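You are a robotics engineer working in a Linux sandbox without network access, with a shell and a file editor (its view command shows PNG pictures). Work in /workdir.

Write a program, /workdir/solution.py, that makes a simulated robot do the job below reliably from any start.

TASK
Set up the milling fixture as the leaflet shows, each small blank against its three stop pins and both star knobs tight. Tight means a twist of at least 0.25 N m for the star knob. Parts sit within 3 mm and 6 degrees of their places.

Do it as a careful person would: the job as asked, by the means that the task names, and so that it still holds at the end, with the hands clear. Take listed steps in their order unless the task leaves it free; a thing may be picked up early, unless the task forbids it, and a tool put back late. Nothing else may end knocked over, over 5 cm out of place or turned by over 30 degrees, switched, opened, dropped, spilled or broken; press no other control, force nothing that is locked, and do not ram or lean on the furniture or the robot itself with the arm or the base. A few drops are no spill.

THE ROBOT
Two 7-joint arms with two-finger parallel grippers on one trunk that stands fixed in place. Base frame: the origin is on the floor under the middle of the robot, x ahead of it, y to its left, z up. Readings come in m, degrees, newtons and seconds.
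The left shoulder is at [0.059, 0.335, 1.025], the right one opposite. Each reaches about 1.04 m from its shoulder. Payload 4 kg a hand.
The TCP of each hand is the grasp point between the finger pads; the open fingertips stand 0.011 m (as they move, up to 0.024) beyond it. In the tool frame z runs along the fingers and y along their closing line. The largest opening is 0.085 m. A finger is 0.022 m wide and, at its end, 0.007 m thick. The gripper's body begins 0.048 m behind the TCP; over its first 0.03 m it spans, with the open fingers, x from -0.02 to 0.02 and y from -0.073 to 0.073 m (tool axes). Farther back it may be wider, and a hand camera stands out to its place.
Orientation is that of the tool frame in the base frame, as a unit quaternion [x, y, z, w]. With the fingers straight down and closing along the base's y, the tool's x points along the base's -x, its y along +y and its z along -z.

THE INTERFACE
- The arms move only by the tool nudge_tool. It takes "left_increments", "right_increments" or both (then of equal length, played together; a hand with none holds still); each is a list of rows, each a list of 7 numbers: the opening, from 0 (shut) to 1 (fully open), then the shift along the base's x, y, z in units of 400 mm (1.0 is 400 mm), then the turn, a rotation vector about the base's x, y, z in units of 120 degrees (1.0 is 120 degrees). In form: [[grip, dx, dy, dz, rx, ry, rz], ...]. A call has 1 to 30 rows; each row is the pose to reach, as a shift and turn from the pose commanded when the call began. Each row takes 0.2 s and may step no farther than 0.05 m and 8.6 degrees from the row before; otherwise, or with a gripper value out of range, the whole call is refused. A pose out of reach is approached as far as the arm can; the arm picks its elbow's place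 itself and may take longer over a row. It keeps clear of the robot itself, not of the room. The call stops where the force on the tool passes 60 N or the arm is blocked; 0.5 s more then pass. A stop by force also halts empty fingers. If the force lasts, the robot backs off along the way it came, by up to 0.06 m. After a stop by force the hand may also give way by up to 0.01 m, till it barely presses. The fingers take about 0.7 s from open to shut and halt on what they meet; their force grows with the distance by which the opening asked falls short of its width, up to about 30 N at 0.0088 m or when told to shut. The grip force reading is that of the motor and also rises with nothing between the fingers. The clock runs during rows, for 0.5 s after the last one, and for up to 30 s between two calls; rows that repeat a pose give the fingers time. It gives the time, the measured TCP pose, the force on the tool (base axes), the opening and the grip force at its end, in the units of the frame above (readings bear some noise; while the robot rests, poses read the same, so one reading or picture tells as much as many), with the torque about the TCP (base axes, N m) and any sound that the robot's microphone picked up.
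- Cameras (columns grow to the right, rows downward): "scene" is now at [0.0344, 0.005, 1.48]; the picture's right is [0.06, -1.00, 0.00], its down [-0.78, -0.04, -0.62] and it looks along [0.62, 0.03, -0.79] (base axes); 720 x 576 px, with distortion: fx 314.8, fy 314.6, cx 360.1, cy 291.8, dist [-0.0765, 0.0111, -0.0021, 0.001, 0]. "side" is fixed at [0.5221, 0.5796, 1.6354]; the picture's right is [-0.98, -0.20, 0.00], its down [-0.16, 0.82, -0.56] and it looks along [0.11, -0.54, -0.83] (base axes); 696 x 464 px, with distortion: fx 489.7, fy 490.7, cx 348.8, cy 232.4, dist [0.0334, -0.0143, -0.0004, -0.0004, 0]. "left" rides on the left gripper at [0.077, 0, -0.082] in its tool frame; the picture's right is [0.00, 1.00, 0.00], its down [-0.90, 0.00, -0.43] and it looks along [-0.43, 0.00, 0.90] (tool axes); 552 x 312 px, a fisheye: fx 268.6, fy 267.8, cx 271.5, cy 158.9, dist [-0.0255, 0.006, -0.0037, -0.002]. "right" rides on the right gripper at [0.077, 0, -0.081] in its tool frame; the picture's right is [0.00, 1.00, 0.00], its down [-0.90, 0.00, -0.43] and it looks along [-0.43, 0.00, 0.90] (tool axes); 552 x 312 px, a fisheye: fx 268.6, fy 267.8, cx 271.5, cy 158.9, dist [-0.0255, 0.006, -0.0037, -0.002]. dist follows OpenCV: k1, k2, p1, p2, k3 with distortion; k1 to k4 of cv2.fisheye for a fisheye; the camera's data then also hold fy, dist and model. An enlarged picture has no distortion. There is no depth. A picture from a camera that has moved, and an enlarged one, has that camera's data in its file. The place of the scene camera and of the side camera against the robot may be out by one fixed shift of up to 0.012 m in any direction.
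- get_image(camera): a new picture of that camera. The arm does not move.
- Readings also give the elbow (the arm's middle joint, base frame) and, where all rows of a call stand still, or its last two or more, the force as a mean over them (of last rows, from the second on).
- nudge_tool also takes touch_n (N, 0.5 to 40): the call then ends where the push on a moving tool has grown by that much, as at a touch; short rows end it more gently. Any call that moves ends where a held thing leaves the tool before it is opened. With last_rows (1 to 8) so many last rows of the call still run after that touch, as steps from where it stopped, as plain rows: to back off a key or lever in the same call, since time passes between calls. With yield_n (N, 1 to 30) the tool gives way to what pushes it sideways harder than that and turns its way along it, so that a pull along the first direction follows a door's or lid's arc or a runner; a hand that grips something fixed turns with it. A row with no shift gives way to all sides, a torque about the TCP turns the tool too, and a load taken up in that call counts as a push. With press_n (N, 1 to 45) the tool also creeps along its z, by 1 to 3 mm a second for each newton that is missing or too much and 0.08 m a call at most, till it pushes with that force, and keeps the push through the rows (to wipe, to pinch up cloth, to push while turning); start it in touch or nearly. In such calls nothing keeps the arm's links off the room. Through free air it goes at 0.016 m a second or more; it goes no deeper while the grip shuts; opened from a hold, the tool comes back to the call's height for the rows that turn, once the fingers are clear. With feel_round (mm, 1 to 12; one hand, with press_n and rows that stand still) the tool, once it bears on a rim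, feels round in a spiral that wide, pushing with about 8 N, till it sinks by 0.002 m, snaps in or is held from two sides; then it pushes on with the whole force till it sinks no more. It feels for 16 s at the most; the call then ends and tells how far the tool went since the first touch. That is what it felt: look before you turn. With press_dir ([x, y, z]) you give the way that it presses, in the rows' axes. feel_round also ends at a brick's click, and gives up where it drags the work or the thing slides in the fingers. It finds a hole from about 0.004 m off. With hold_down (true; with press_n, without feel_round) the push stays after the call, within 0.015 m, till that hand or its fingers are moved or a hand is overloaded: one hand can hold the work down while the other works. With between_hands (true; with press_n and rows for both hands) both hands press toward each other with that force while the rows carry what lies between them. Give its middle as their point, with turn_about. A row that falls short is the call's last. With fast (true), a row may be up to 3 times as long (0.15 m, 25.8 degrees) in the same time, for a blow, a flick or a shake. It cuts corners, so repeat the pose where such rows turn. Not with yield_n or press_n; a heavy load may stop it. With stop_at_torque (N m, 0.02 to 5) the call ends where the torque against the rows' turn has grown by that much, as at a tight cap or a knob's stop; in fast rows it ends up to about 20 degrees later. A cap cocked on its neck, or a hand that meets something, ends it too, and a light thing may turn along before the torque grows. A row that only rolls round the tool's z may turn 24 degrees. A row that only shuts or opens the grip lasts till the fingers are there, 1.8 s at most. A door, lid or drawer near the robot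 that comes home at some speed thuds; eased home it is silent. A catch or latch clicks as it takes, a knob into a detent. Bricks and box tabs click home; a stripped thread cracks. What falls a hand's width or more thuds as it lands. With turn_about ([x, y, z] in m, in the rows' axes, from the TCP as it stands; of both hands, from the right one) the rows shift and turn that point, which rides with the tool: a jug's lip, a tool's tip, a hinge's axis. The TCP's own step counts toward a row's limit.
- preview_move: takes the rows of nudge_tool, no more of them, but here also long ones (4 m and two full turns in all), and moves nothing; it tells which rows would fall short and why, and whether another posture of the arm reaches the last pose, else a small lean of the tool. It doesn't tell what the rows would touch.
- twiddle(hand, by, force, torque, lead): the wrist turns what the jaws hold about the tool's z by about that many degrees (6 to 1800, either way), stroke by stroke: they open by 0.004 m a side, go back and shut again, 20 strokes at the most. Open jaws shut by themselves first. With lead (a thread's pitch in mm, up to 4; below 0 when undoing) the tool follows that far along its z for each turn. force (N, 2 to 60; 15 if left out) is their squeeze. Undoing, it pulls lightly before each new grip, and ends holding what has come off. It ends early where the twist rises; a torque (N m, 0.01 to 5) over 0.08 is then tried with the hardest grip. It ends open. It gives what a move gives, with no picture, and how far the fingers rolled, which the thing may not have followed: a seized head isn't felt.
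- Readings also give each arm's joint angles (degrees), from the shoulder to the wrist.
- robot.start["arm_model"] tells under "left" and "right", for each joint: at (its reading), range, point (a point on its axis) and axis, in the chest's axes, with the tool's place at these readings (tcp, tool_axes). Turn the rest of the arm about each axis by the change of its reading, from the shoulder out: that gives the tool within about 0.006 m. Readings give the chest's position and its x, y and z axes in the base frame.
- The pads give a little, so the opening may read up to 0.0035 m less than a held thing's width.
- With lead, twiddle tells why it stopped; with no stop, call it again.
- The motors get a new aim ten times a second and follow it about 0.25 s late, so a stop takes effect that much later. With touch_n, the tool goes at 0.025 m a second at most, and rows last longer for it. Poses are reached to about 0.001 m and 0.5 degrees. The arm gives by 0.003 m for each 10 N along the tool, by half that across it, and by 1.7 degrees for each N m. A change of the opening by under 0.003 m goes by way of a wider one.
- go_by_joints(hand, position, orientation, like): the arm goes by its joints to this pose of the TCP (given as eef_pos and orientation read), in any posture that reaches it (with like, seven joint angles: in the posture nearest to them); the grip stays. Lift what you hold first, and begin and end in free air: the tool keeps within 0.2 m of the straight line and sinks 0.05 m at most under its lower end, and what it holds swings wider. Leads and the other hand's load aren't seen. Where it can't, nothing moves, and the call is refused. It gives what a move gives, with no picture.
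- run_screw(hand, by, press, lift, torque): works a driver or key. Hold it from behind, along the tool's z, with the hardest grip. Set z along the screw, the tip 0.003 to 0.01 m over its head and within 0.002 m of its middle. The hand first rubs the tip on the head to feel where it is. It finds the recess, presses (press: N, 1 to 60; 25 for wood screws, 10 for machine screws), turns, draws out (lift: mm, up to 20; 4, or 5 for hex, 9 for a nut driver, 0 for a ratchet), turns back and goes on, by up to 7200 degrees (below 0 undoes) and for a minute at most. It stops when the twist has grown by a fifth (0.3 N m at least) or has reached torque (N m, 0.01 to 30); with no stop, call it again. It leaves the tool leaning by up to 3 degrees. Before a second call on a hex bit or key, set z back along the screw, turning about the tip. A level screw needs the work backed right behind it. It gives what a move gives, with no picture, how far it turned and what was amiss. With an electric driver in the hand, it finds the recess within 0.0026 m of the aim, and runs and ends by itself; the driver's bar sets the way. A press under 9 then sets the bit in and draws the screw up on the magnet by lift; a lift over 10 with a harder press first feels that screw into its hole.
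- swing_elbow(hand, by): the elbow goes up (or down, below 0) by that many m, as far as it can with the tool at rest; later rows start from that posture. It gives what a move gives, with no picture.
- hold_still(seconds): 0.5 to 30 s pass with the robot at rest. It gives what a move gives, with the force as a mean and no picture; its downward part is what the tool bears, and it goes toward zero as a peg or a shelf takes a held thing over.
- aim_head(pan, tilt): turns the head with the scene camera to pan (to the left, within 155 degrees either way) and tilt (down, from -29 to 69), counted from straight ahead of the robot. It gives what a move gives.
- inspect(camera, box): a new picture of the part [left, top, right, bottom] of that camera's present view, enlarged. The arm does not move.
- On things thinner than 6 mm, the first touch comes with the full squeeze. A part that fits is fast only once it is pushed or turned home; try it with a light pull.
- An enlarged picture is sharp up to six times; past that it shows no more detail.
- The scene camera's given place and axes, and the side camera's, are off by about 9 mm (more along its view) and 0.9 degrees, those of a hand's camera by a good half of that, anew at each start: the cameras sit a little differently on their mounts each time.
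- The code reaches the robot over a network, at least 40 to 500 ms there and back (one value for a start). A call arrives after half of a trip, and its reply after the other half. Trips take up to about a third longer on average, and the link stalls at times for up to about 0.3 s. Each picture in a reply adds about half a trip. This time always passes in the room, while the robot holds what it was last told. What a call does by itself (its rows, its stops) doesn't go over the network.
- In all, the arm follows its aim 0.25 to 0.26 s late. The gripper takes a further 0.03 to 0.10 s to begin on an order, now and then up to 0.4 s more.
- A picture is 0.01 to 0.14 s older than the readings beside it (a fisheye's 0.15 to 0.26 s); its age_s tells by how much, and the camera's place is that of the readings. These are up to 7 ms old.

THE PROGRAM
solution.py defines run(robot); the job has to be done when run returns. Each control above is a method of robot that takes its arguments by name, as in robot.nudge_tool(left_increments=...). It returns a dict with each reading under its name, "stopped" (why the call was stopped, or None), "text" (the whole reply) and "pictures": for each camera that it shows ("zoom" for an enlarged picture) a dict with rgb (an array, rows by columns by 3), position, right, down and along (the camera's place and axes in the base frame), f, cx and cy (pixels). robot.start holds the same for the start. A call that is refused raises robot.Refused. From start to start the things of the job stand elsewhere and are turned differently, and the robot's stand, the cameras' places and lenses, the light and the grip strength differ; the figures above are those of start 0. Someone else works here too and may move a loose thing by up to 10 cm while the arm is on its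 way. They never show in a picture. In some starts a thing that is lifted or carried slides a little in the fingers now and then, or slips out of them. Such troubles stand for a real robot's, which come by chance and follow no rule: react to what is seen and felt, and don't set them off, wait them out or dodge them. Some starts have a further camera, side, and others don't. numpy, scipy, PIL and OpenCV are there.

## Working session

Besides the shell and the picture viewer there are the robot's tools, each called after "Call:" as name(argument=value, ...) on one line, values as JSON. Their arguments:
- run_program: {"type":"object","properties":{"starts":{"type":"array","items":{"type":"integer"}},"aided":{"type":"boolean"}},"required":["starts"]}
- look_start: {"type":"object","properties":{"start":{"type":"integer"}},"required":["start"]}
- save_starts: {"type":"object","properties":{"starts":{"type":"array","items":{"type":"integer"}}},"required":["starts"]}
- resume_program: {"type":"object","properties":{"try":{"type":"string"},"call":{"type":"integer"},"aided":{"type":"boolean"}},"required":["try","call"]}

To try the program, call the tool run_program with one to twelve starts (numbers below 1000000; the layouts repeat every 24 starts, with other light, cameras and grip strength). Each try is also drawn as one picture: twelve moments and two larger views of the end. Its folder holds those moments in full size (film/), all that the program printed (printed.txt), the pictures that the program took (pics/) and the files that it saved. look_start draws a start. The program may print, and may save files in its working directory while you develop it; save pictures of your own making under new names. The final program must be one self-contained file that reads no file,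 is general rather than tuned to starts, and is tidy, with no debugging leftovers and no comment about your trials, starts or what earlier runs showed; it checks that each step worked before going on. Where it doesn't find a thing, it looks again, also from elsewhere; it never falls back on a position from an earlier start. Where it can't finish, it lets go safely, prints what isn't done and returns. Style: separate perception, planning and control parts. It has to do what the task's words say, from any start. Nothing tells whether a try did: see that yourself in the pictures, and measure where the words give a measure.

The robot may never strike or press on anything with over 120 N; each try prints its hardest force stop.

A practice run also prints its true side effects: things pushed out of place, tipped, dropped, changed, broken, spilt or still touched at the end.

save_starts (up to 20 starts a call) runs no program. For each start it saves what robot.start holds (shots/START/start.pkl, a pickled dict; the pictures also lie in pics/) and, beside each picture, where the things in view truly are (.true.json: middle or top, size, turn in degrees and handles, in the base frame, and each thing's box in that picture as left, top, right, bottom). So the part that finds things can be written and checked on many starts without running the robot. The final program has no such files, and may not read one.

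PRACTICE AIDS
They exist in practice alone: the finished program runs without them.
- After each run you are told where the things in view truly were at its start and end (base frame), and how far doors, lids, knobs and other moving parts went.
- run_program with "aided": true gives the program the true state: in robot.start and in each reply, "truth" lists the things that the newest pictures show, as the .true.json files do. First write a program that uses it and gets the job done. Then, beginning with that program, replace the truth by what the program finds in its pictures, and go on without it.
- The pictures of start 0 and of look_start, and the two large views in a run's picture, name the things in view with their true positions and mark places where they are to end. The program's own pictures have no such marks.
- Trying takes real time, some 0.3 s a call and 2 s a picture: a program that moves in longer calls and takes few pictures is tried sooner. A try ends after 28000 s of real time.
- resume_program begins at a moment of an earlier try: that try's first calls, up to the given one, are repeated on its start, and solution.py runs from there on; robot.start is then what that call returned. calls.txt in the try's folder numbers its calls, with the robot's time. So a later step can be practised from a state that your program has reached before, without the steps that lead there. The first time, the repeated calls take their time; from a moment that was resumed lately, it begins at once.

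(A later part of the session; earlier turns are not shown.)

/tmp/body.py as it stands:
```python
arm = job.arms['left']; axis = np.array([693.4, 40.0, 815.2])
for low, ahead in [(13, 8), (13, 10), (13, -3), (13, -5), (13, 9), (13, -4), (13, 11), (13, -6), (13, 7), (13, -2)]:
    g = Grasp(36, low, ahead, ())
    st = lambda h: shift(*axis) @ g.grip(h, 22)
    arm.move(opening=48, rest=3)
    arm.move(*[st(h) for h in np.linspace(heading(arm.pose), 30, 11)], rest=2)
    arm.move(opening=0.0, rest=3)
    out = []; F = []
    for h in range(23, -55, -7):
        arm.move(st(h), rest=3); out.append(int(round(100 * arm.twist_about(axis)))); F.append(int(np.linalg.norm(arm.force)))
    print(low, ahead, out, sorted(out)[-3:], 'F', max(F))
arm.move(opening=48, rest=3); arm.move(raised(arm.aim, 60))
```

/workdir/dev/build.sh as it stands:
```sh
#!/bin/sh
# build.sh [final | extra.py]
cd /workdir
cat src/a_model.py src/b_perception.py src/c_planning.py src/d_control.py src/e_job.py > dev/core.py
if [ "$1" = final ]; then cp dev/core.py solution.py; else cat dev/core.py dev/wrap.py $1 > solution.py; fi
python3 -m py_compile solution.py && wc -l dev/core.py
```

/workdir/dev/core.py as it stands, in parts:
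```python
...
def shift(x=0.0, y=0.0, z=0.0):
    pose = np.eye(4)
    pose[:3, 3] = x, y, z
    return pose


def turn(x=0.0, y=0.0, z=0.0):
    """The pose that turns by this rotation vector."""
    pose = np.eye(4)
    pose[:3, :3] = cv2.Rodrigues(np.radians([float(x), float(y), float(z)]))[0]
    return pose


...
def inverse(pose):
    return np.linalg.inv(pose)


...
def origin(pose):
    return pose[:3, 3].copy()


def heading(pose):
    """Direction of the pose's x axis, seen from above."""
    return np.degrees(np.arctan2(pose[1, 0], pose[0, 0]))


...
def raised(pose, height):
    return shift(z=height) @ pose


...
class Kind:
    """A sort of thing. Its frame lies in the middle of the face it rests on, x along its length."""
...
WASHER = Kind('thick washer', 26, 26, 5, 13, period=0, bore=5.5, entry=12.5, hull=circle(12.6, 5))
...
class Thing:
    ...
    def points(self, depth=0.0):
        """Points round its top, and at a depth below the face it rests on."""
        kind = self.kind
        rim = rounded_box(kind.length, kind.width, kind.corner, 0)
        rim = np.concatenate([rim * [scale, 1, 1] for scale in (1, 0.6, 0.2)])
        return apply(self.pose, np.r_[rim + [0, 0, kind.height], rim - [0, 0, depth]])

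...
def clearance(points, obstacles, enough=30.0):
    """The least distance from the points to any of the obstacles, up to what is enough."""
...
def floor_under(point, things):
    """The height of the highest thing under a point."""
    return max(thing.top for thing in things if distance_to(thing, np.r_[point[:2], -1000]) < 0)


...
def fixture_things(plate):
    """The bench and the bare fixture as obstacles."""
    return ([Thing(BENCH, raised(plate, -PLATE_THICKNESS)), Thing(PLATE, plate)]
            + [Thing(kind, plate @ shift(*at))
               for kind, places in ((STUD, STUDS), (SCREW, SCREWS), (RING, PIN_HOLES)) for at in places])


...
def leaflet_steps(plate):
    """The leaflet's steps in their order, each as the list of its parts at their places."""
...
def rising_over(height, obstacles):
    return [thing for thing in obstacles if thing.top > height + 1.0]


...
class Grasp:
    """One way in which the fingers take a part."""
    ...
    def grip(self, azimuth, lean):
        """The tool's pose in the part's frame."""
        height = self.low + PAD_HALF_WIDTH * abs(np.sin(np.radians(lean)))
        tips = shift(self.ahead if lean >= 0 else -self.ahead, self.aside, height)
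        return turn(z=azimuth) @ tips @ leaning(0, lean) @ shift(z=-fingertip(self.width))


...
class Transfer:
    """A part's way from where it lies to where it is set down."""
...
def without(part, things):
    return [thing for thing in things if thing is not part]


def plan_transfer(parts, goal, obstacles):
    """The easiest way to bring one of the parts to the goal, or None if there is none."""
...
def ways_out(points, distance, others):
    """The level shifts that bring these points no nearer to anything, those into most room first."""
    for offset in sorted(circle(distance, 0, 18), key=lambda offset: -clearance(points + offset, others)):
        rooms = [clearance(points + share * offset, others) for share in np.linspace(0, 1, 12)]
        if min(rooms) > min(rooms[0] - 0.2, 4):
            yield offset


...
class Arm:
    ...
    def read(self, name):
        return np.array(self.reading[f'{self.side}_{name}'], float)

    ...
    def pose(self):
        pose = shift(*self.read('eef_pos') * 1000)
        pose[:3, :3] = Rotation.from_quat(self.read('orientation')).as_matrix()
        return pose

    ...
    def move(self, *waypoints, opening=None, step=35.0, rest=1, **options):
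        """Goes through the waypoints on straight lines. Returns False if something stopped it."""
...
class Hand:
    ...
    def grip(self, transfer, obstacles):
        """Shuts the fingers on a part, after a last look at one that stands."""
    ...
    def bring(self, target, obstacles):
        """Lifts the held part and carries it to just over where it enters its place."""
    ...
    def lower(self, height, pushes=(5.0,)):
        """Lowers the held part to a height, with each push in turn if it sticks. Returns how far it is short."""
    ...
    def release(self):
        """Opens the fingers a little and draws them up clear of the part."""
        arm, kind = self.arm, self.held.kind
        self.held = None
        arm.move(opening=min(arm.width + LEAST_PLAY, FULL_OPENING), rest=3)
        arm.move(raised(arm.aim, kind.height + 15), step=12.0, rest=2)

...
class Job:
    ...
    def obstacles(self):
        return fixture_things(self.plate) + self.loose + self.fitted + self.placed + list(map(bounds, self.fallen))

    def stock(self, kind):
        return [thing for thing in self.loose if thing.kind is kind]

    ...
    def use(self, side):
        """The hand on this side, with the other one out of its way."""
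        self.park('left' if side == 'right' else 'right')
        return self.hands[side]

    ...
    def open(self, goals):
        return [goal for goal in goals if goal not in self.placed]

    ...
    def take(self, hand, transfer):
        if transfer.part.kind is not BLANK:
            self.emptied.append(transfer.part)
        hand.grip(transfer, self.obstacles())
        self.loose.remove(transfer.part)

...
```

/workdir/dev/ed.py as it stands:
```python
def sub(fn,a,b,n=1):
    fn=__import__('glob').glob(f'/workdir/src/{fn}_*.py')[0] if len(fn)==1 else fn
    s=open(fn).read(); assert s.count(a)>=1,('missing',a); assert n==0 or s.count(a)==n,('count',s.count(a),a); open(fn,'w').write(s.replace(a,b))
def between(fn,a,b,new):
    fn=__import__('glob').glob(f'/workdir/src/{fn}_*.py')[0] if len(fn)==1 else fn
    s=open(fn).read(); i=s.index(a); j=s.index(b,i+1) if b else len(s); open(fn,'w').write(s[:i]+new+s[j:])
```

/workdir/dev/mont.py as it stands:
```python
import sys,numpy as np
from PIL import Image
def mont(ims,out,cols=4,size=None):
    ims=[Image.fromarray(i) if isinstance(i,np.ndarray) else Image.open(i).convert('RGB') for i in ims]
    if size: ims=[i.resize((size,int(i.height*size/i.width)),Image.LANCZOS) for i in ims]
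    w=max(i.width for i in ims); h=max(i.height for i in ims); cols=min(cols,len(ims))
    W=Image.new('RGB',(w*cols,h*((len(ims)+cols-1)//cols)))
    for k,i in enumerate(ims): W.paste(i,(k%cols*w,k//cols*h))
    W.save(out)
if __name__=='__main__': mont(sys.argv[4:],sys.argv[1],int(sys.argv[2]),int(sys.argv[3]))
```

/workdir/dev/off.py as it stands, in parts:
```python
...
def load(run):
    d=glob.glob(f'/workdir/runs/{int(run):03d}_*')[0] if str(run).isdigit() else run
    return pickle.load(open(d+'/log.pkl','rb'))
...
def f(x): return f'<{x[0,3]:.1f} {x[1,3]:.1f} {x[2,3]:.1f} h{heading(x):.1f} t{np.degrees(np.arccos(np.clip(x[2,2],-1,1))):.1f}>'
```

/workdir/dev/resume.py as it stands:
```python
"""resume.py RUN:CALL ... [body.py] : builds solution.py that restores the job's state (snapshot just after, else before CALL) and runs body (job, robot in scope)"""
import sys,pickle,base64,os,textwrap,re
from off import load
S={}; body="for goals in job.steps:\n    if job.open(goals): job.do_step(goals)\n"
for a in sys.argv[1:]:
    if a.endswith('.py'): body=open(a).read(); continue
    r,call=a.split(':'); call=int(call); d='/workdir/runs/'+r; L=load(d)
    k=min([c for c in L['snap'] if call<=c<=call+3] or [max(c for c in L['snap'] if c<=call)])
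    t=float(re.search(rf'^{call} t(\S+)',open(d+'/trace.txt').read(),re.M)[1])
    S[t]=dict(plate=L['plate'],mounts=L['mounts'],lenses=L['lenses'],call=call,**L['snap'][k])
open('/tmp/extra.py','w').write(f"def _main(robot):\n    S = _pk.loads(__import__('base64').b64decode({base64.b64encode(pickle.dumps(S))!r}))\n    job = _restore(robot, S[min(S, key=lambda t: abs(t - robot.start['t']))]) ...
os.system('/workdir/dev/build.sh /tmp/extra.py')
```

View /tmp/m.png

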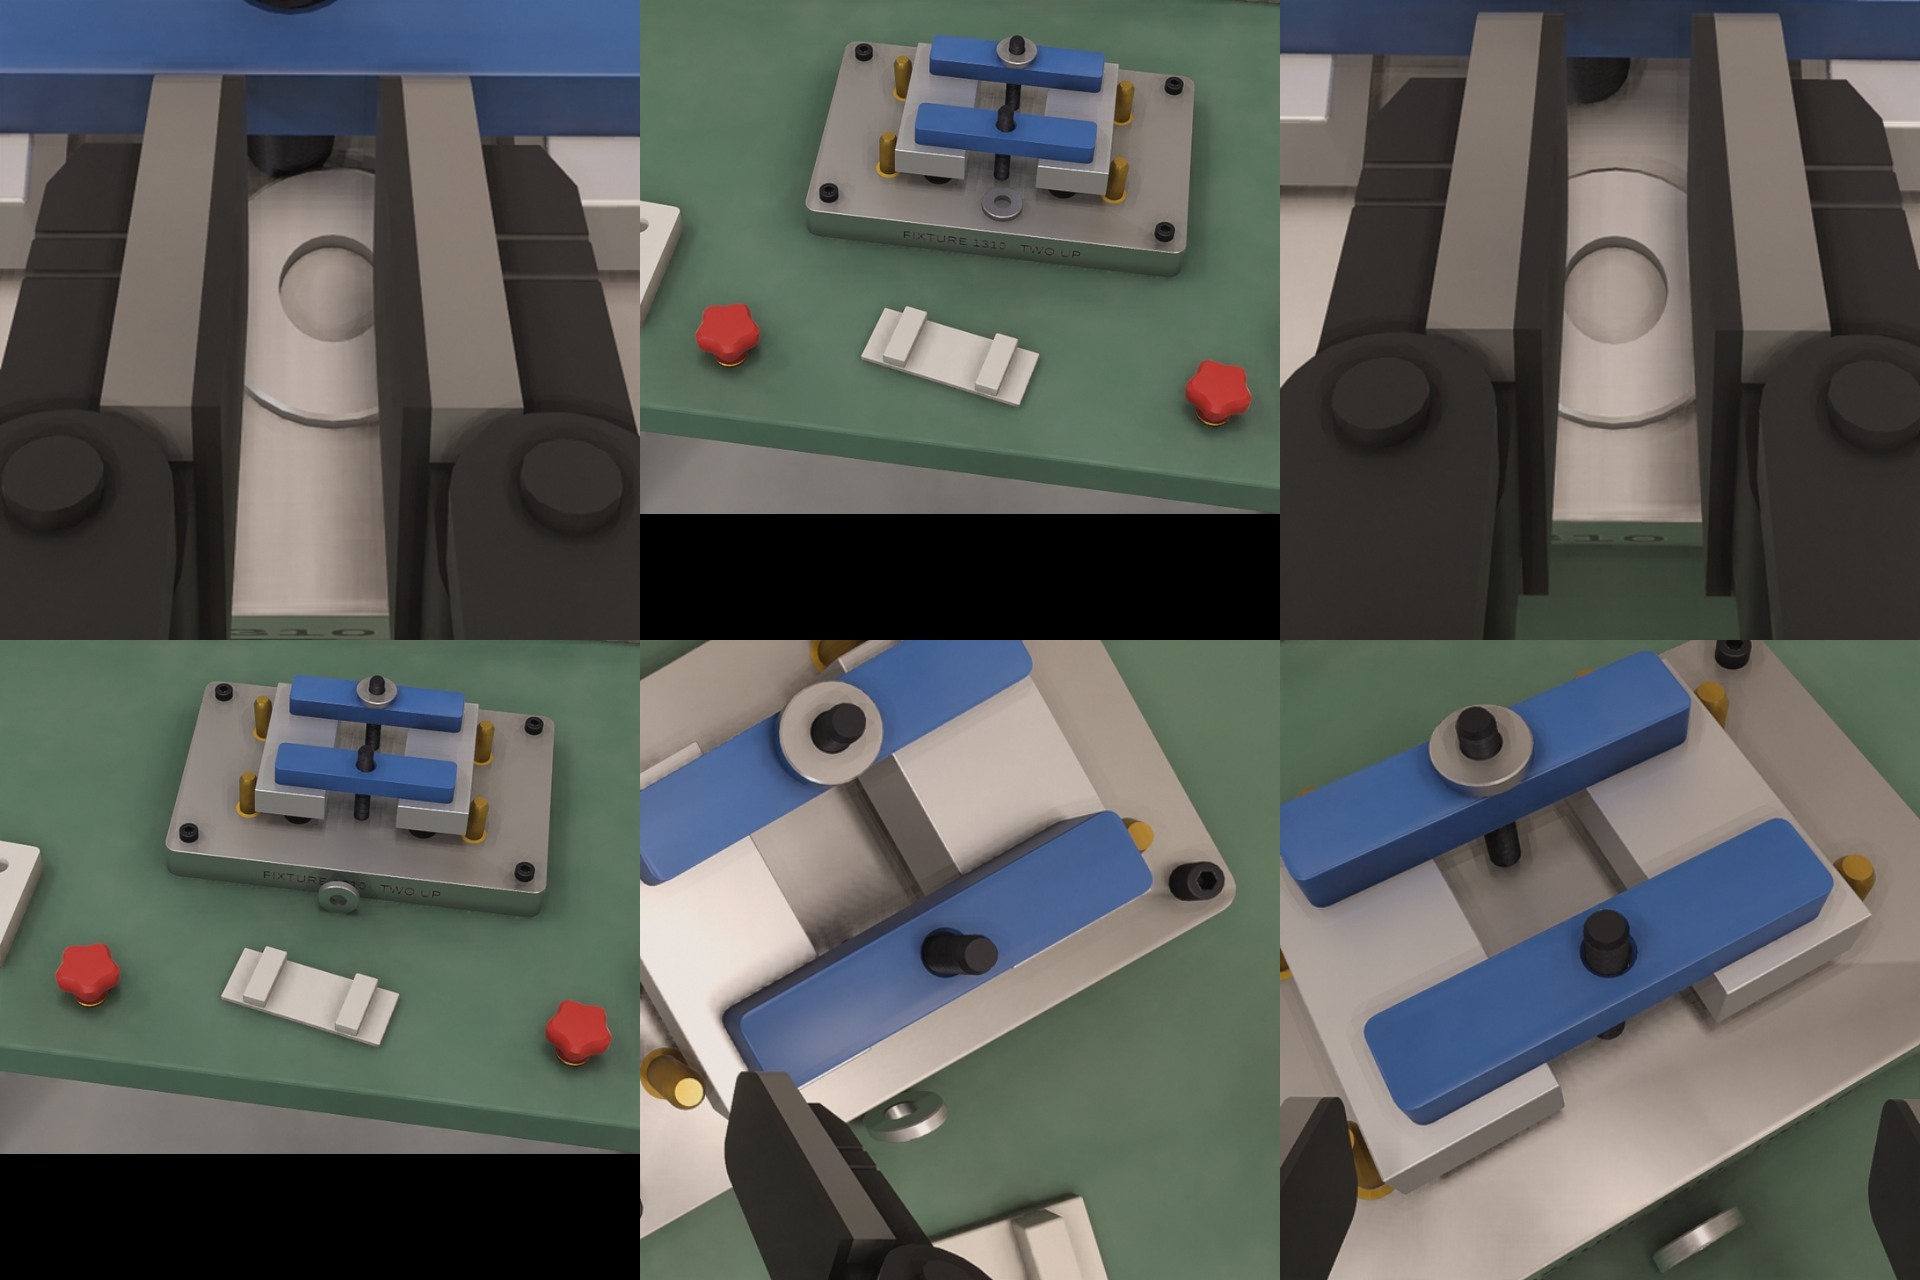

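```bash
cd /workdir/dev; python3 - <<'E'
from off import *
import wrap if False else None
E
python3 - <<'E'
from off import *
L=load('/workdir/runs/041_start121')
print(list(L['snap'])[:8])
known={k.name:k for k in list(vars(core).values())[::-1] if isinstance(k,Kind)}
un=lambda items:[Thing(known.get(n) or Kind(n,l,w,h,1),p) for n,l,w,h,p in items]
S=L['snap'][538]; plate=L['plate']
obs=fixture_things(plate)+[t for t in un(S['loose']) if t.kind is not WASHER]+un(S['placed'])
goal=leaflet_steps(plate)[4][1]
for x in (666,663,660,657,654,651):
    w=Thing(WASHER,shift(x,38,765.4))
    t=plan_transfer([w],goal,obs)
    print(x, clearance(w.points(),rising_over(765.4,obs)), t and (t.side,t.cost,f(t.grip)))
E
```

```text
[538, 550, 556, 562, 573, 600, 608, 614]
666 1.8349516029879442 None
663 4.834951546146161 None
660 7.83495148930438 None
657 10.8349514324626 ('left', np.float64(14.330607879387962), '<-7.1 0.0 26.7 h0.0 t144.0>')
654 13.834951375620818 ('left', np.float64(10.729908089746935), '<-4.7 0.0 27.2 h0.0 t151.0>')
651 16.834951318779037 ('left', np.float64(8.733470795340732), '<-2.0 0.0 27.2 h0.0 t158.0>')  File "<stdin>", line 2
    import wrap if False else None
                ^^
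SyntaxError: invalid syntax
```

```bash
cd /workdir/dev; python3 - <<'E'
from ed import sub
sub('c','''    for off_middle, distance, part in itertools.product((0, 9), (25, 45, 70, 100), parts):
        others = rising_over(part.pose[2, 3], without(part, obstacles))
        for offset in ways_out(part.points(), distance, others):
            moved = Thing(part.kind, shift(*offset) @ part.pose)
            if clearance''','''    for off_middle, distance, part in itertools.product((0, 9), (25, 45, 70, 100, 15), parts):
        others = rising_over(part.pose[2, 3], without(part, obstacles))
        for offset in ways_out(part.points(), distance, others):
            moved = Thing(part.kind, shift(*offset) @ part.pose)
            if floor_under(origin(moved.pose) + offset * 4 / distance, without(part, obstacles)) < part.pose[2, 3] - 1:
                continue                # it would tip over an edge
            if clearance''')
E
awk 'length>120' ../src/*.py; python3 resume.py 033_start121:538
```

```text
1923 dev/core.py
```

Call:
resume_program(try="033_start121", call=538, aided=true)

```text
start 121: the program ran to its end; ended at 1417 s after 103 calls; force stops 0; side effects: none; picture: runs/042_start121/film.png
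truly, at the start (base frame, m): rest button middle [0.583, 0.357, 0.759], turned -94.0 degrees; rest button middle [0.579, 0.311, 0.759], turned -94.0 degrees; rest button middle [0.576, 0.265, 0.759], turned -94.0 degrees; rest button middle [0.629, 0.353, 0.759], turned -94.0 degrees; rest button middle [0.625, 0.308, 0.759], turned -94.0 degrees; rest button middle [0.622, 0.262, 0.759], turned -94.0 degrees; stop pin middle [0.562, -0.176, 0.767], turned -80.0 degrees; stop pin middle [0.57, -0.221, 0.767], turned -80.0 degrees; stop pin middle [0.578, -0.267, 0.767], turned -80.0 degrees; stop pin middle [0.607, -0.168, 0.767], turned -80.0 degrees; stop pin middle [0.615, -0.213, 0.767], turned -80.0 degrees; stop pin middle [0.624, -0.259, 0.767], turned -80.0 degrees; small blank middle [0.726, 0.21, 0.75], turned -88.0 degrees; bridge clamp middle [0.753, 0.302, 0.747], turned 25.0 degrees; thick washer middle [0.568, 0.083, 0.754], turned -102.0 degrees; small blank middle [0.73, -0.174, 0.75], turned -96.0 degrees
truly, at the end (base frame, m): rest button middle [0.689, 0.08, 0.765], turned -105.0 degrees; rest button middle [0.723, -0.014, 0.765], turned -75.0 degrees; rest button middle [0.755, 0.08, 0.765], turned -120.0 degrees; rest button middle [0.689, 0.0, 0.765], turned -75.0 degrees; stop pin middle [0.759, 0.113, 0.773], turned -44.0 degrees; stop pin middle [0.759, -0.033, 0.773], turned 169.0 degrees; stop pin middle [0.689, -0.033, 0.773], turned 153.0 degrees; stop pin middle [0.689, 0.112, 0.773], turned -70.0 degrees; stop pin middle [0.781, 0.084, 0.773], turned -45.0 degrees; stop pin middle [0.781, -0.004, 0.773], turned -68.0 degrees; small blank middle [0.725, 0.084, 0.786], turned -90.0 degrees; bridge clamp middle [0.757, 0.039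, 0.803], turned -90.0 degrees; thick washer middle [0.757, 0.04, 0.812], turned -120.0 degrees; small blank middle [0.725, -0.005, 0.786], turned -90.0 degrees; bridge clamp middle [0.693, 0.039, 0.803], turned 90.0 degrees; thick washer middle [0.661, 0.036, 0.766], turned -119.0 degrees
Trying again, as the thick washer is not where it should be.
Trying again, as the thick washer is not where it should be.
Trying again, as the fingers missed the thick washer.
Trying again, as the fingers missed the thick washer.
Trying again, as the fingers missed the thick washer.
Trying again, as the fingers missed the thick washer.
Trying again, as no thick washer lies where it can be taken.
Trying again, as no thick washer lies where it can be taken.
Trying again, as no thick washer lies where it can be taken.
Trying again, as no thick washer lies where it can be taken.
Trying again, as no thick washer lies where it can be taken.
Trying again, as no thick washer lies where it can be taken.
CRASH Trouble('a thick washer could not be fitted')
real 450s cpu 244s
```

```bash
cd /workdir/dev; grep -vE "survey|snapshot|692.7 39.7 810.9 h-0.0 t0.0> [0-9]|truth (rest|stop)|>> (take|put_in|fit|advance)" ../runs/042_start121/trace.txt | sed -n 36,110p | cut -c1-230
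```

```text
!! take NotSeen the thick washer is not where it should be
!! put_in NotSeen the thick washer is not where it should be
!! fit NotSeen the thick washer is not where it should be
!! advance NotSeen the thick washer is not where it should be
>> empty_hands
559 t1093.9 l  n16 g39 d[-50.4 422.5 204.1]  <499.3 451.9 1000.2 h15.1 t15.0> F [-0.2  0.5  0.5] T [0.02, 0.01, -0.02] w38.9/0 q [-16, 12, 0, 102, 0, 49, 0]  
>> search_washer
  = find_flat view13 thick washer [ 464.7 -125.3] [834.7 204.7] [51] -> thick washer<673.9 34.9 765.4 h0.0 t0.0> 17.4s
>> drag_clear thick washer<692.7 39.7 810.9 h-0.0 t0.0>
  = plan_drag [1] thick washer<692.7 39.7 810.9 h-0.0 t0.0> [52] -> Transfer('left', thick washer<673.9 34.9 765.4 h0.0 t0.0>, <-22.6 1.6 28.1 h0.0 t55.0>, 10, <649.3 39.3 765.4 h0.0 t0.0>, 4.52, 0) 1.4s
>> drag Transfer('left', thick washer<673.9 34.9 765.4 h0.0 t0.0>, <-22.6 1.6 28.1 h0.0 t55.0>, 10, <649.3 39.3 765.4 h0.0 t0.0>, 4.52, 0) [52]
564 t1120.6 l  n17 g10 d[ 151.4 -413.8 -176.6]  <651.8 35.9 823.8 h-0.1 t54.9> F [ 0.2  0.  -0.3] T [0.02, 0.0, 0.0] w9.8/0 q [74, 64, 55, 107, 11, -15, -71]  
  = locate view14 thick washer<673.9 34.9 765.4 h0.0 t0.0> 7.00 -> (<673.8 34.8 765.4 h0.0 t0.0>, 1.00) 0.0s
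566 t1123.2 l  n8 g10 d[ -0.1  -0.  -30.1] {'touch_n': 4.0} <651.9 36.8 793.0 h-0.1 t54.9> F [0.3 0.1 0.5] T [-0.01, 0.01, -0.03] w9.8/0   
567 t1124.9 l  n5 g10 d[0. 0. 0.] {'press_n': 8.0, 'press_dir': [0, 0, -1]} <652.0 37.1 791.9 h0.3 t55.2> F [-2.5  1.2  6.3] T [-0.02, -0.03, -0.03] w9.7/0   
568 t1127.4 l  n9 g10 d[-24.6   4.3   0. ] {'press_n': 8.0, 'press_dir': [0, 0, -1]} <625.9 40.1 787.4 h-0.2 t54.9> F [-3.7 -0.3  4.3] T [0.03, 0.0, 0.03] w10.2/0   
      truth thick washer [0.647, 0.038, 0.771] yaw -115.0 tilt 54 
569 t1128.9 l  n4 g10 d[ 0.  0. 30.]  <627.2 41.4 814.9 h-0.1 t54.9> F [-0.1 -0.1  0.4] T [-0.04, -0.02, 0.0] w10.2/0   
      truth thick washer [0.652, 0.039, 0.766] yaw -128.0 tilt 0 
570 t1132.9 l  n16 g10 d[-127.2  408.6  185.1]  <499.8 448.2 1000.3 h15.0 t15.1> F [-0.2  0.4  0.5] T [-0.03, 0.01, 0.02] w10.2/0 q [-17, 12, -2, 103, 0, 49, 0]  
>> search_washer
  = find_flat view18 thick washer [ 464.7 -125.3] [834.7 204.7] [51] -> thick washer<650.9 38.4 765.4 h0.0 t0.0> 15.1s
>> grip Transfer('left', thick washer<650.9 38.4 765.4 h0.0 t0.0>, <-2.0 0.0 27.2 h0.0 t22.0>, 26, <692.7 39.7 811.3 h-30.0 t0.0>, 8.71, 10) [52]
575 t1155.7 l  n17 g36 d[ 149.  -411.4 -187.5]  <649.2 38.1 812.5 h-0.0 t22.0> F [ 0.3  0.2 -0.6] T [0.02, -0.01, 0.01] w36.0/0 q [33, 48, 2, 81, 18, 32, -45]  
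  = locate view19 thick washer<650.9 38.4 765.4 h0.0 t0.0> 7.00 -> (<651.8 38.3 765.4 h0.0 t0.0>, 0.94) 0.0s
577 t1157.9 l  n6 g36 d[  0.8  -0.  -20. ] {'touch_n': 5.0} <649.5 38.7 791.9 h-0.0 t22.0> F [-0.7 -0.4 -0.2] T [0.01, 0.0, 0.03] w36.0/0   
578 t1159.4 l  n3 g0 d[0. 0. 0.]  <649.9 38.0 795.0 h-0.2 t22.1> F [-0.7 -0.   3.2] T [-0.02, 0.03, 0.0] w0.0/12   
      truth thick washer [0.654, 0.037, 0.766] yaw -124.0 tilt 0 
!! grip Trouble the fingers missed the thick washer
!! take Trouble the fingers missed the thick washer
!! put_in Trouble the fingers missed the thick washer
!! fit Trouble the fingers missed the thick washer
!! advance Trouble the fingers missed the thick washer
>> empty_hands
579 t1161.3 l  n3 g7 d[0. 0. 0.]  <649.7 38.0 795.4 h-0.2 t22.0> F [-0.1  0.2  1.2] T [-0.01, -0.02, 0.03] w8.1/0   
      truth thick washer [0.654, 0.035, 0.766] yaw -124.0 tilt 0 
580 t1162.8 l  n4 g7 d[ 0.  0. 20.]  <650.6 39.4 813.2 h-0.2 t22.0> F [-0.4 -0.3  0.2] T [0.01, 0.0, 0.01] w8.1/0   
581 t1167.0 l  n17 g7 d[-149.8  411.5  187.4]  <501.3 448.1 999.4 h15.2 t15.3> F [-0.3  0.5  0.1] T [-0.01, -0.01, 0.0] w8.1/0 q [-15, 12, 0, 103, 0, 48, 0]  
>> search_washer
  = find_flat view23 thick washer [ 464.7 -125.3] [834.7 204.7] [51] -> thick washer<653.0 35.0 765.4 h0.0 t0.0> 15.9s
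>> grip Transfer('left', thick washer<653.0 35.0 765.4 h0.0 t0.0>, <-4.7 0.0 27.2 h0.0 t29.0>, 26, <692.7 39.7 811.3 h-30.0 t0.0>, 9.89, 9) [52]
586 t1190.6 l  n17 g35 d[ 148.1 -414.8 -187.4]  <647.7 36.0 812.9 h0.1 t29.1> F [ 0.6 -0.1 -0.4] T [0.01, -0.02, 0.0] w34.9/0 q [40, 47, 10, 89, 24, 21, -55]  
  = locate view24 thick washer<653.0 35.0 765.4 h0.0 t0.0> 7.00 -> (<653.5 35.0 765.4 h0.0 t0.0>, 0.98) 0.0s
588 t1192.8 l  n6 g35 d[  0.6  -0.1 -20.1] {'touch_n': 5.0} <648.4 35.7 792.8 h0.1 t29.0> F [-0.3 -0.4 -0.6] T [0.02, 0.0, 0.0] w34.9/0   
589 t1198.9 l  n3 g0 d[0. 0. 0.]  <649.0 34.9 795.1 h-0.0 t29.1> F [-0.5  0.   3. ] T [-0.02, 0.02, 0.03] w0.0/11   
      truth thick washer [0.656, 0.036, 0.766] yaw -123.0 tilt 0 
!! grip Trouble the fingers missed the thick washer
!! take Trouble the fingers missed the thick washer
!! put_in Trouble the fingers missed the thick washer
!! fit Trouble the fingers missed the thick washer
!! advance Trouble the fingers missed the thick washer
>> empty_hands
590 t1200.8 l  n3 g7 d[0. 0. 0.]  <649.1 34.4 795.4 h0.1 t29.4> F [ 0.2 -0.1  3.5] T [-0.01, -0.02, -0.03] w5.8/1   
591 t1202.2 l  n4 g7 d[ 0.  0. 20.]  <648.9 35.8 813.2 h0.1 t29.2> F [-0.3  0.3  0.3] T [-0.02, 0.03, 0.04] w5.5/0   
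592 t1206.4 l  n17 g7 d[-148.8  414.8  187.4]  <500.6 451.3 998.7 h15.0 t15.1> F [-0.4  0.6  0.1] T [0.02, 0.02, -0.01] w5.5/0 q [-16, 12, -1, 103, 0, 49, 0]  
>> search_washer
  = find_flat view28 thick washer [ 464.7 -125.3] [834.7 204.7] [51] -> thick washer<655.2 35.4 765.4 h0.0 t0.0> 15.8s
>> grip Transfer('left', thick washer<655.2 35.4 765.4 h0.0 t0.0>, <-4.7 0.0 27.2 h0.0 t29.0>, 26, <692.7 39.7 811.3 h-30.0 t0.0>, 11.95, 7) [52]
597 t1230.0 l  n17 g33 d[ 150.4 -414.8 -187.3]  <650.5 35.5 812.8 h-0.0 t29.1> F [ 0.3  0.1 -0.6] T [-0.01, -0.04, -0.04] w32.6/0 q [39, 47, 9, 88, 24, 21, -55]  
  = locate view29 thick washer<655.2 35.4 765.4 h0.0 t0.0> 7.00 -> (<655.4 35.4 765.4 h0.0 t0.0>, 0.98) 0.0s
599 t1232.2 l  n6 g33 d[  0.3  -0.  -20. ] {'touch_n': 5.0} <650.7 35.5 792.7 h-0.0 t29.0> F [-0.2 -0.3  0.1] T [-0.02, 0.02, 0.03] w32.6/0   
600 t1238.3 l  n3 g0 d[0. 0. 0.]  <651.3 35.3 795.0 h0.0 t29.2> F [-0.4  0.4  3.1] T [0.03, -0.03, 0.01] w0.1/11   
      truth thick washer [0.658, 0.035, 0.766] yaw -122.0 tilt 0 
!! grip Trouble the fingers missed the thick washer
!! take Trouble the fingers missed the thick washer
!! put_in Trouble the fingers missed the thick washer
!! fit Trouble the fingers missed the thick washer
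!! advance Trouble the fingers missed the thick washer
>> empty_hands
601 t1240.2 l  n3 g7 d[0. 0. 0.]  <650.9 33.2 795.3 h0.2 t29.2> F [-0.3  0.2  4.6] T [-0.03, -0.01, 0.02] w7.6/0   
      truth thick washer [0.658, 0.037, 0.766] yaw -123.0 tilt 0 
602 t1241.7 l  n4 g7 d[ 0.  0. 20.]  <650.6 35.7 813.9 h0.2 t29.0> F [ 0.   0.3 -0. ] T [-0.01, -0.03, -0.01] w7.9/0   
      truth thick washer [0.657, 0.039, 0.766] yaw -122.0 tilt 0 
603 t1245.9 l  n17 g7 d[-150.7  414.5  187.3]  <499.9 450.7 1002.5 h14.7 t14.9> F [-0.5  0.6  0.5] T [0.01, 0.0, -0.01] w7.9/0 q [-17, 12, -1, 102, 0, 49, 1]  
>> search_washer
```

```bash
cd /workdir/runs; for f in */trace.txt; do grep -A7 -E ">> grip Transfer\('[a-z]+', thick washer<[-0-9.]+ [-0-9.]+ (739|740|741|744|743|745|764|765|766|79.|81.)\." $f | grep -E ">> grip|n3 g0|touch_n" | cut -c1-190 | sed "s|^|${f%/*} |" ; done | grep -v ^042 | head -60
```

```text
(no output)
```

```bash
cd /workdir/runs; grep -hE "find_flat" */trace.txt | grep -v "> None" | cut -c1-160 | head -30; grep -lE "find_flat" */trace.txt; grep -E ">> (grip|pick|take).*thick washer" */trace.txt | grep -v " 75[123]\.[0-9] h" | cut -c1-220 | head -20
```

```text
  = find_flat view111 thick washer [ 505.6 -100. ] [835.6 180. ] [51] -> thick washer<564.9 48.7 751.6 h0.0 t0.0> 15.7s
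  = find_flat view64 thick washer [ 504.9 -100.8] [834.9 179.2] [51] -> thick washer<630.1 21.6 743.9 h0.0 t0.0> 16.5s
  = find_flat view69 thick washer [ 504.9 -100.8] [834.9 179.2] [51] -> thick washer<630.3 21.4 743.9 h0.0 t0.0> 16.8s
  = find_flat view73 thick washer [ 504.9 -100.8] [834.9 179.2] [51] -> thick washer<630.2 21.4 743.9 h0.0 t0.0> 17.0s
  = find_flat view77 thick washer [ 504.9 -100.8] [834.9 179.2] [51] -> thick washer<630.2 21.4 743.9 h0.0 t0.0> 17.2s
  = find_flat view81 thick washer [ 504.9 -100.8] [834.9 179.2] [51] -> thick washer<630.3 21.4 743.9 h0.0 t0.0> 16.8s
  = find_flat view85 thick washer [ 504.9 -100.8] [834.9 179.2] [51] -> thick washer<630.3 21.4 743.9 h0.0 t0.0> 16.2s
  = find_flat view89 thick washer [ 504.9 -100.8] [834.9 179.2] [51] -> thick washer<630.3 21.4 743.9 h0.0 t0.0> 15.6s
  = find_flat view93 thick washer [ 504.9 -100.8] [834.9 179.2] [51] -> thick washer<630.3 21.4 743.9 h0.0 t0.0> 15.8s
  = find_flat view97 thick washer [ 504.9 -100.8] [834.9 179.2] [51] -> thick washer<630.3 21.4 743.9 h0.0 t0.0> 12.8s
  = find_flat view101 thick washer [ 504.9 -100.8] [834.9 179.2] [51] -> thick washer<630.2 21.4 743.9 h0.0 t0.0> 13.1s
  = find_flat view105 thick washer [ 504.9 -100.8] [834.9 179.2] [51] -> thick washer<630.3 21.4 743.9 h0.0 t0.0> 12.7s
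  = find_flat view109 thick washer [ 504.9 -100.8] [834.9 179.2] [51] -> thick washer<630.2 21.4 743.9 h0.0 t0.0> 10.4s
  = find_flat view113 thick washer [ 504.9 -100.8] [834.9 179.2] [51] -> thick washer<630.2 21.4 743.9 h0.0 t0.0> 10.2s
  = find_flat view95 thick washer [ 464.3 -125.7] [834.3 204.3] [51] -> thick washer<569.9 69.0 751.9 h0.0 t0.0> 15.9s
  = find_flat view145 thick washer [ 464.7 -125.3] [834.7 204.7] [51] -> thick washer<674.7 35.3 765.4 h0.0 t0.0> 16.2s
  = find_flat view149 thick washer [ 464.7 -125.3] [834.7 204.7] [51] -> thick washer<674.7 35.3 765.4 h0.0 t0.0> 16.9s
  = find_flat view153 thick washer [ 464.7 -125.3] [834.7 204.7] [51] -> thick washer<674.7 35.3 765.4 h0.0 t0.0> 15.3s
  = find_flat view157 thick washer [ 464.7 -125.3] [834.7 204.7] [51] -> thick washer<674.7 35.3 765.4 h0.0 t0.0> 15.5s
  = find_flat view161 thick washer [ 464.7 -125.3] [834.7 204.7] [51] -> thick washer<674.7 35.3 765.4 h0.0 t0.0> 15.2s
  = find_flat view165 thick washer [ 464.7 -125.3] [834.7 204.7] [51] -> thick washer<674.7 35.3 765.4 h0.0 t0.0> 16.5s
  = find_flat view169 thick washer [ 464.7 -125.3] [834.7 204.7] [51] -> thick washer<674.7 35.3 765.4 h0.0 t0.0> 15.3s
  = find_flat view173 thick washer [ 464.7 -125.3] [834.7 204.7] [51] -> thick washer<674.7 35.3 765.4 h0.0 t0.0> 15.7s
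  = find_flat view177 thick washer [ 464.7 -125.3] [834.7 204.7] [51] -> thick washer<674.7 35.2 765.4 h0.0 t0.0> 15.1s
  = find_flat view181 thick washer [ 464.7 -125.3] [834.7 204.7] [51] -> thick washer<674.7 35.3 765.4 h0.0 t0.0> 14.1s
  = find_flat view185 thick washer [ 464.7 -125.3] [834.7 204.7] [51] -> thick washer<674.7 35.2 765.4 h0.0 t0.0> 14.0s
  = find_flat view189 thick washer [ 464.7 -125.3] [834.7 204.7] [51] -> thick washer<674.7 35.3 765.4 h0.0 t0.0> 14.3s
  = find_flat view193 thick washer [ 464.7 -125.3] [834.7 204.7] [51] -> thick washer<674.7 35.3 765.4 h0.0 t0.0> 14.5s
  = find_flat view0 thick washer [ 464.7 -125.3] [834.7 204.7] [51] -> thick washer<674.7 35.3 765.4 h0.0 t0.0> 18.1s
  = find_flat view13 thick washer [ 464.7 -125.3] [834.7 204.7] [51] -> thick washer<666.0 36.4 765.4 h0.0 t0.0> 16.7s
021_start25/trace.txt
021_start30/trace.txt
021_start33/trace.txt
029_start74/trace.txt
033_start120/trace.txt
033_start121/trace.txt
033_start129/trace.txt
041_start121/trace.txt
042_start121/trace.txt
042_start121/trace.txt:>> take  Transfer('left', thick washer<650.9 38.4 765.4 h0.0 t0.0>, <-2.0 0.0 27.2 h0.0 t22.0>, 26, <692.7 39.7 811.3 h-30.0 t0.0>, 8.71, 10)
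042_start121/trace.txt:>> grip Transfer('left', thick washer<650.9 38.4 765.4 h0.0 t0.0>, <-2.0 0.0 27.2 h0.0 t22.0>, 26, <692.7 39.7 811.3 h-30.0 t0.0>, 8.71, 10) [52]
042_start121/trace.txt:>> take  Transfer('left', thick washer<653.0 35.0 765.4 h0.0 t0.0>, <-4.7 0.0 27.2 h0.0 t29.0>, 26, <692.7 39.7 811.3 h-30.0 t0.0>, 9.89, 9)
042_start121/trace.txt:>> grip Transfer('left', thick washer<653.0 35.0 765.4 h0.0 t0.0>, <-4.7 0.0 27.2 h0.0 t29.0>, 26, <692.7 39.7 811.3 h-30.0 t0.0>, 9.89, 9) [52]
042_start121/trace.txt:>> take  Transfer('left', thick washer<655.2 35.4 765.4 h0.0 t0.0>, <-4.7 0.0 27.2 h0.0 t29.0>, 26, <692.7 39.7 811.3 h-30.0 t0.0>, 11.95, 7)
042_start121/trace.txt:>> grip Transfer('left', thick washer<655.2 35.4 765.4 h0.0 t0.0>, <-4.7 0.0 27.2 h0.0 t29.0>, 26, <692.7 39.7 811.3 h-30.0 t0.0>, 11.95, 7) [52]
042_start121/trace.txt:>> take  Transfer('left', thick washer<656.9 39.3 765.4 h0.0 t0.0>, <-7.1 0.0 26.7 h0.0 t36.0>, 26, <692.7 39.7 811.3 h-30.0 t0.0>, 14.23, 7)
042_start121/trace.txt:>> grip Transfer('left', thick washer<656.9 39.3 765.4 h0.0 t0.0>, <-7.1 0.0 26.7 h0.0 t36.0>, 26, <692.7 39.7 811.3 h-30.0 t0.0>, 14.23, 7) [52]
```

```bash
cd /workdir/dev; grep -B1 ">> fit Transfer.*thick washer" ../runs/036_start150/trace.txt | cut -c1-200; grep -E "survey" ../runs/036_start150/trace.txt | tail -3 | head -1 | cut -c1-600; grep calibrate_hands ../runs/036_start150/trace.txt | cut -c1-200
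cat > /tmp/body.py <<'E'
goal = job.steps[4][0]
t = plan_transfer(job.stock(WASHER), goal, job.obstacles())
hand = job.use(t.side); job.take(hand, t); arm = hand.arm
obs = job.obstacles()
def put(spot, drop):
    tg = shift(*spot) @ turn(z=-heading(inverse(hand.held.pose)))
    hand.bring(raised(tg, drop), obs); hand.lower(spot[2] + drop); hand.release(); return Thing(WASHER, shift(*spot))
side = 1 if t.side == 'left' else -1
spots = [np.r_[job.plate[:2, 3] + [0, side * 230], job.plate[2, 3] - 25], np.r_[job.plate[:2, 3] + [-5, side * 103], job.plate[2, 3]]]
w = put(spots[0], 4.2)
for k, spot in enumerate(spots):
    for low, ahead, lean in [(0.8, 7, 22), (0.8, 10, 22), (0, 7, 22), (0, 10, 22), (0, 10, 15), (0, 9.5, 29), (0, 9, 36), (-1, 10, 22), (-1, 9, 36), (-1, 8, 43), (-2, 10, 22), (-1, 10, 15)]:
        if hand.held: hand.lower(spot[2] + 0.3); hand.release()
        g = Grasp(26, low, ahead, ())
        w.pose = shift(*origin(w.pose))
        tr = Transfer(t.side, w, g.grip(0, lean), 26, None, 0, 7 if k else 14)
        try:
            hand.grip(tr, obs); F = arm.force; z = arm.pose[2, 3] - (w.pose @ tr.grip)[2, 3]
            arm.move(raised(arm.aim, 12), rest=3)
            print(k, low, ahead, lean, 'ok', f'w{arm.width:.1f} dz{z:.1f}', F)
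            if arm.width < 20: hand.release()
        except Trouble as e:
            print(k, low, ahead, lean, e)
            if hand.held: hand.release()
    if k == 0 and hand.held: w = put(spots[1], 1)
    else: break
E
```

```text
## snapshot 274 16 0
>> fit Transfer('left', thick washer<585.5 47.2 751.7 h76.0 t0.0>, <0.0 5.0 23.4 h-90.0 t22.0>, 26, <757.4 40.0 814.4 h60.0 t0.0>, 0.08, 13) thick washer<757.4 40.0 810.2 h0.0 t0.0>
--
## snapshot 285 16 1
>> fit Transfer('left', thick washer<571.5 -9.1 751.7 h76.0 t0.0>, <0.0 5.0 23.4 h-90.0 t22.0>, 26, <693.4 40.0 814.4 h60.0 t0.0>, 0.13, 13) thick washer<693.4 40.0 810.2 h0.0 t0.0>
  survey (view58, view59) rack<625.9 274.2 739.7 h79.2 t0.0> rack<565.7 -184.6 739.7 h91.5 t0.0> star knob<561.6 -73.2 739.7 h-34.1 t0.0> star knob<619.5 171.4 739.7 h39.4 t0.0> washer tray<578.5 19.0 739.7 h76.0 t0.0> thick washer<571.5 -9.1 751.7 h76.0 t0.0> thick washer<585.5 47.2 751.7 h76.0 t0.0> backdrop<1041.4 -217.0 739.7 h0.0 t0.0> backdrop<988.4 -190.0 739.7 h0.0 t0.0> backdrop<988.4 -150.0 739.7 h0.0 t0.0> backdrop<992.4 -110.0 739.7 h0.0 t0.0> backdrop<996.4 -70.0 739.7 h0.0 t0.0> backdrop<1000.4 -30.0 739.7 h0.0 t0.0> backdrop<1004.4 10.0 739.7 h0.0 t0.0> backdrop<1007.4 50.0 739.
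  = calibrate_hands [6] <706.0 50.6 760.2 h0.1 t0.0> -> (<725.5 39.5 765.0 h0.0 t0.0>, {'left': '<1.3 6.0 8.2 h-0.4 t0.2>'}) 0.0s
  = calibrate_hands [12] <725.5 39.5 765.0 h0.0 t0.0> -> (<725.4 40.0 764.7 h0.0 t0.0>, {'left': '<1.0 6.2 8.5 h-0.4 t0.2>', 'right': '<-1.9 3.1 -10.0 h-0.3 t0.7>'}) 0.1s
```

```bash
cd /workdir/dev; python3 - <<'E'
s=open('/tmp/body.py').read()
s=s.replace("def put(spot, drop):\n    tg = shift(*spot) @ turn(z=-heading","def put(spot, drop, az=0):\n    tg = shift(*spot) @ turn(z=az-heading").replace("g.grip(0, lean)","g.grip(-80 * side * k, lean)").replace("put(spots[1], 1)","put(spots[1], 1, -80 * side)").replace("7 if k else 14","12")
open('/tmp/body.py','w').write(s)
E
python3 resume.py 036_start150:274 /tmp/body.py
```

```text
Traceback (most recent call last):
  File "/workdir/dev/resume.py", line 9, in <module>
    t=float(re.search(rf'^{call} t(\S+)',open(d+'/trace.txt').read(),re.M)[1])
            ~~~~~~~~~~~~~~~~~~~~~~~~~~~~~~~~~~~~~~~~~~~~~~~~~~~~~~~~~~~~~~^^^
TypeError: 'NoneType' object is not subscriptable
```

Call:
resume_program(try="036_start150", call=274, aided=true)

```text
start 150: the program ran to its end; ended at 1038 s after 228 calls; force stops 0; side effects: none; picture: runs/043_start150/film.png
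truly, at the start (base frame, m): rest button middle [0.611, 0.323, 0.759], turned -101.0 degrees; rest button middle [0.602, 0.278, 0.759], turned -101.0 degrees; rest button middle [0.593, 0.233, 0.759], turned -101.0 degrees; rest button middle [0.656, 0.314, 0.759], turned -101.0 degrees; rest button middle [0.647, 0.269, 0.759], turned -101.0 degrees; rest button middle [0.639, 0.224, 0.759], turned -101.0 degrees; stop pin middle [0.54, -0.139, 0.767], turned -88.0 degrees; stop pin middle [0.542, -0.185, 0.767], turned -88.0 degrees; stop pin middle [0.543, -0.231, 0.767], turned -88.0 degrees; stop pin middle [0.586, -0.138, 0.767], turned -88.0 degrees; stop pin middle [0.587, -0.184, 0.767], turned -88.0 degrees; stop pin middle [0.589, -0.23, 0.767], turned -88.0 degrees; small blank middle [0.794, 0.184, 0.75], turned -98.0 degrees; bridge clamp middle [0.853, 0.286, 0.747], turned 32.0 degrees; thick washer middle [0.585, 0.047, 0.754], turned -104.0 degrees; small blank middle [0.702, -0.149, 0.75], turned -110.0 degrees
truly, at the end (base frame, m): rest button middle [0.723, 0.094, 0.765], turned -134.0 degrees; rest button middle [0.755, 0.08, 0.765], turned -120.0 degrees; rest button middle [0.723, -0.014, 0.765], turned -136.0 degrees; rest button middle [0.689, 0.08, 0.765], turned -118.0 degrees; rest button middle [0.689, 0.0, 0.765], turned -75.0 degrees; rest button middle [0.755, 0.0, 0.764], turned -135.0 degrees; stop pin middle [0.759, 0.113, 0.773], turned -46.0 degrees; stop pin middle [0.781, 0.084, 0.773], turned -59.0 degrees; stop pin middle [0.759, -0.032, 0.773], turned -79.0 degrees; stop pin middle [0.781, -0.004, 0.773], turned -61.0 degrees; stop pin middle [0.689, 0.113, 0.773], turned -60.0 degrees; stop pin middle [0.689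, -0.032, 0.773], turned -44.0 degrees; small blank middle [0.725, -0.004, 0.786], turned -90.0 degrees; bridge clamp middle [0.758, 0.04, 0.803], turned -90.0 degrees; thick washer middle [0.585, 0.047, 0.754], turned -104.0 degrees; small blank middle [0.726, 0.085, 0.786], turned -90.0 degrees
Trying again, as the thick washer is not where it should be.
Trying again, as the thick washer is not where it should be.
Trying again, as the thick washer is not where it should be.
Trying again, as the thick washer is not where it should be.
Trying again, as the thick washer is not where it should be.
Trying again, as the thick washer is not where it should be.
Trying again, as the thick washer is not where it should be.
Trying again, as the thick washer is not where it should be.
Trying again, as the thick washer is not where it should be.
Trying again, as the thick washer is not where it should be.
Trying again, as the thick washer is not where it should be.
Trying again, as the thick washer is not where it should be.
Trying again, as the thick washer is not where it should be.
Trying again, as the thick washer is not where it should be.
CRASH Trouble('a thick washer could not be fitted')
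real 428s cpu 134s
```

```bash
cd /workdir/dev; grep -E "^27[0-5] " ../runs/036_start150/trace.txt | cut -c1-80; python3 resume.py 036_start150:271 /tmp/body.py; tail -5 ../solution.py
```

```text
270 t548.7 r  n5 g31 d[ 0.  0. 29.]  <693.9 34.5 854.3 h90.0 t22.1> F [-0.2 -0.1
271 t553.3 r  n19 g31 d[-193.5 -484.7  145.6]  <498.7 -450.9 1000.3 h-15.1 t15.1
275 t560.4 l  n16 g39 d[  80.7 -401.6 -205. ]  <580.3 49.1 794.5 h-14.2 t22.2> F
1923 dev/core.py
            except Trouble as e:
                print(k, low, ahead, lean, e)
                if hand.held: hand.release()
        if k == 0 and hand.held: w = put(spots[1], 1, -80 * side)
        else: break
```

Call:
resume_program(try="036_start150", call=271, aided=true)

```text
start 150: the program ran to its end; ended at 866 s after 206 calls; force stops 0; side effects: fx washer0 is still touched; picture: runs/044_start150/film.png
truly, at the start (base frame, m): rest button middle [0.611, 0.323, 0.759], turned -101.0 degrees; rest button middle [0.602, 0.278, 0.759], turned -101.0 degrees; rest button middle [0.593, 0.233, 0.759], turned -101.0 degrees; rest button middle [0.656, 0.314, 0.759], turned -101.0 degrees; rest button middle [0.647, 0.269, 0.759], turned -101.0 degrees; rest button middle [0.639, 0.224, 0.759], turned -101.0 degrees; stop pin middle [0.54, -0.139, 0.767], turned -88.0 degrees; stop pin middle [0.542, -0.185, 0.767], turned -88.0 degrees; stop pin middle [0.543, -0.231, 0.767], turned -88.0 degrees; stop pin middle [0.586, -0.138, 0.767], turned -88.0 degrees; stop pin middle [0.587, -0.184, 0.767], turned -88.0 degrees; stop pin middle [0.589, -0.23, 0.767], turned -88.0 degrees; small blank middle [0.794, 0.184, 0.75], turned -98.0 degrees; bridge clamp middle [0.853, 0.286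, 0.747], turned 32.0 degrees; thick washer middle [0.585, 0.047, 0.754], turned -104.0 degrees; small blank middle [0.702, -0.149, 0.75], turned -110.0 degrees
truly, at the end (base frame, m): rest button middle [0.723, 0.094, 0.765], turned -134.0 degrees; rest button middle [0.755, 0.08, 0.765], turned -120.0 degrees; rest button middle [0.723, -0.014, 0.765], turned -136.0 degrees; rest button middle [0.689, 0.08, 0.765], turned -118.0 degrees; rest button middle [0.689, 0.0, 0.765], turned -75.0 degrees; rest button middle [0.755, 0.0, 0.764], turned -135.0 degrees; stop pin middle [0.759, 0.113, 0.773], turned -46.0 degrees; stop pin middle [0.781, 0.084, 0.773], turned -59.0 degrees; stop pin middle [0.759, -0.032, 0.773], turned -79.0 degrees; stop pin middle [0.781, -0.004, 0.773], turned -61.0 degrees; stop pin middle [0.689, 0.113, 0.773], turned -60.0 degrees; stop pin middle [0.689, -0.032, 0.773], turned -44.0 degrees; small blank middle [0.725, -0.004, 0.786], turned -90.0 degrees; bridge clamp middle [0.758, 0.04, 0.803], turned -90.0 degrees; thick washer middle [0.737, 0.145, 0.778], turned 177.0 degrees; small blank middle [0.726, 0.085, 0.786], turned -90.0 degrees
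0 0.8 7 22 ok w25.8 dz0.1 [-0.1 -0.1  0.1]
0 0.8 10 22 ok w25.9 dz0.2 [-0.2 -0.1  0.1]
0 0 7 22 ok w25.7 dz0.3 [0.  0.  0.2]
0 0 10 22 ok w25.9 dz0.4 [-0.1  0.1  0.3]
0 0 10 15 ok w26.0 dz0.4 [-0.1 -0.1  0.2]
0 0 9.5 29 ok w26.2 dz0.3 [-0.1  0.2  0.2]
0 0 9 36 ok w25.9 dz0.4 [ 0.4 -0.1  0.5]
0 -1 10 22 ok w26.0 dz1.1 [-0.5 -0.9  2.6]
0 -1 9 36 ok w26.0 dz1.1 [-0.3 -0.1  2.1]
0 -1 8 43 ok w26.3 dz1.0 [ 0.2 -0.6  0.8]
0 -2 10 22 ok w25.9 dz2.1 [-0.1 -0.5  3.5]
0 -1 10 15 ok w25.8 dz1.0 [ 0.2 -1.3  1.6]
1 0.8 7 22 the fingers missed the thick washer
1 0.8 10 22 ok w25.9 dz0.4 [ 0.  -0.  -0.1]
1 0 7 22 ok w26.0 dz-0.2 [-0.2 -0.1  0.2]
1 0 10 22 ok w26.1 dz0.6 [-0.3 -0.1  0.1]
1 0 10 15 ok w25.6 dz0.1 [ 0.1 -0.1  0.2]
1 0 9.5 29 ok w25.4 dz0.2 [ 0.  -0.1  0.2]
1 0 9 36 ok w25.7 dz0.9 [0.2 0.  0.7]
1 -1 10 22 ok w25.6 dz0.4 [0.1 0.  0.5]
1 -1 9 36 ok w25.8 dz0.1 [0.1 0.1 0.3]
1 -1 8 43 ok w25.1 dz0.3 [-0.4  0.1  0.4]
1 -2 10 22 ok w25.2 dz1.1 [-0.6  0.2  2.2]
1 -1 10 15 ok w25.4 dz0.1 [-0.3 -0.2  0.5]
real 187s cpu 3s
```

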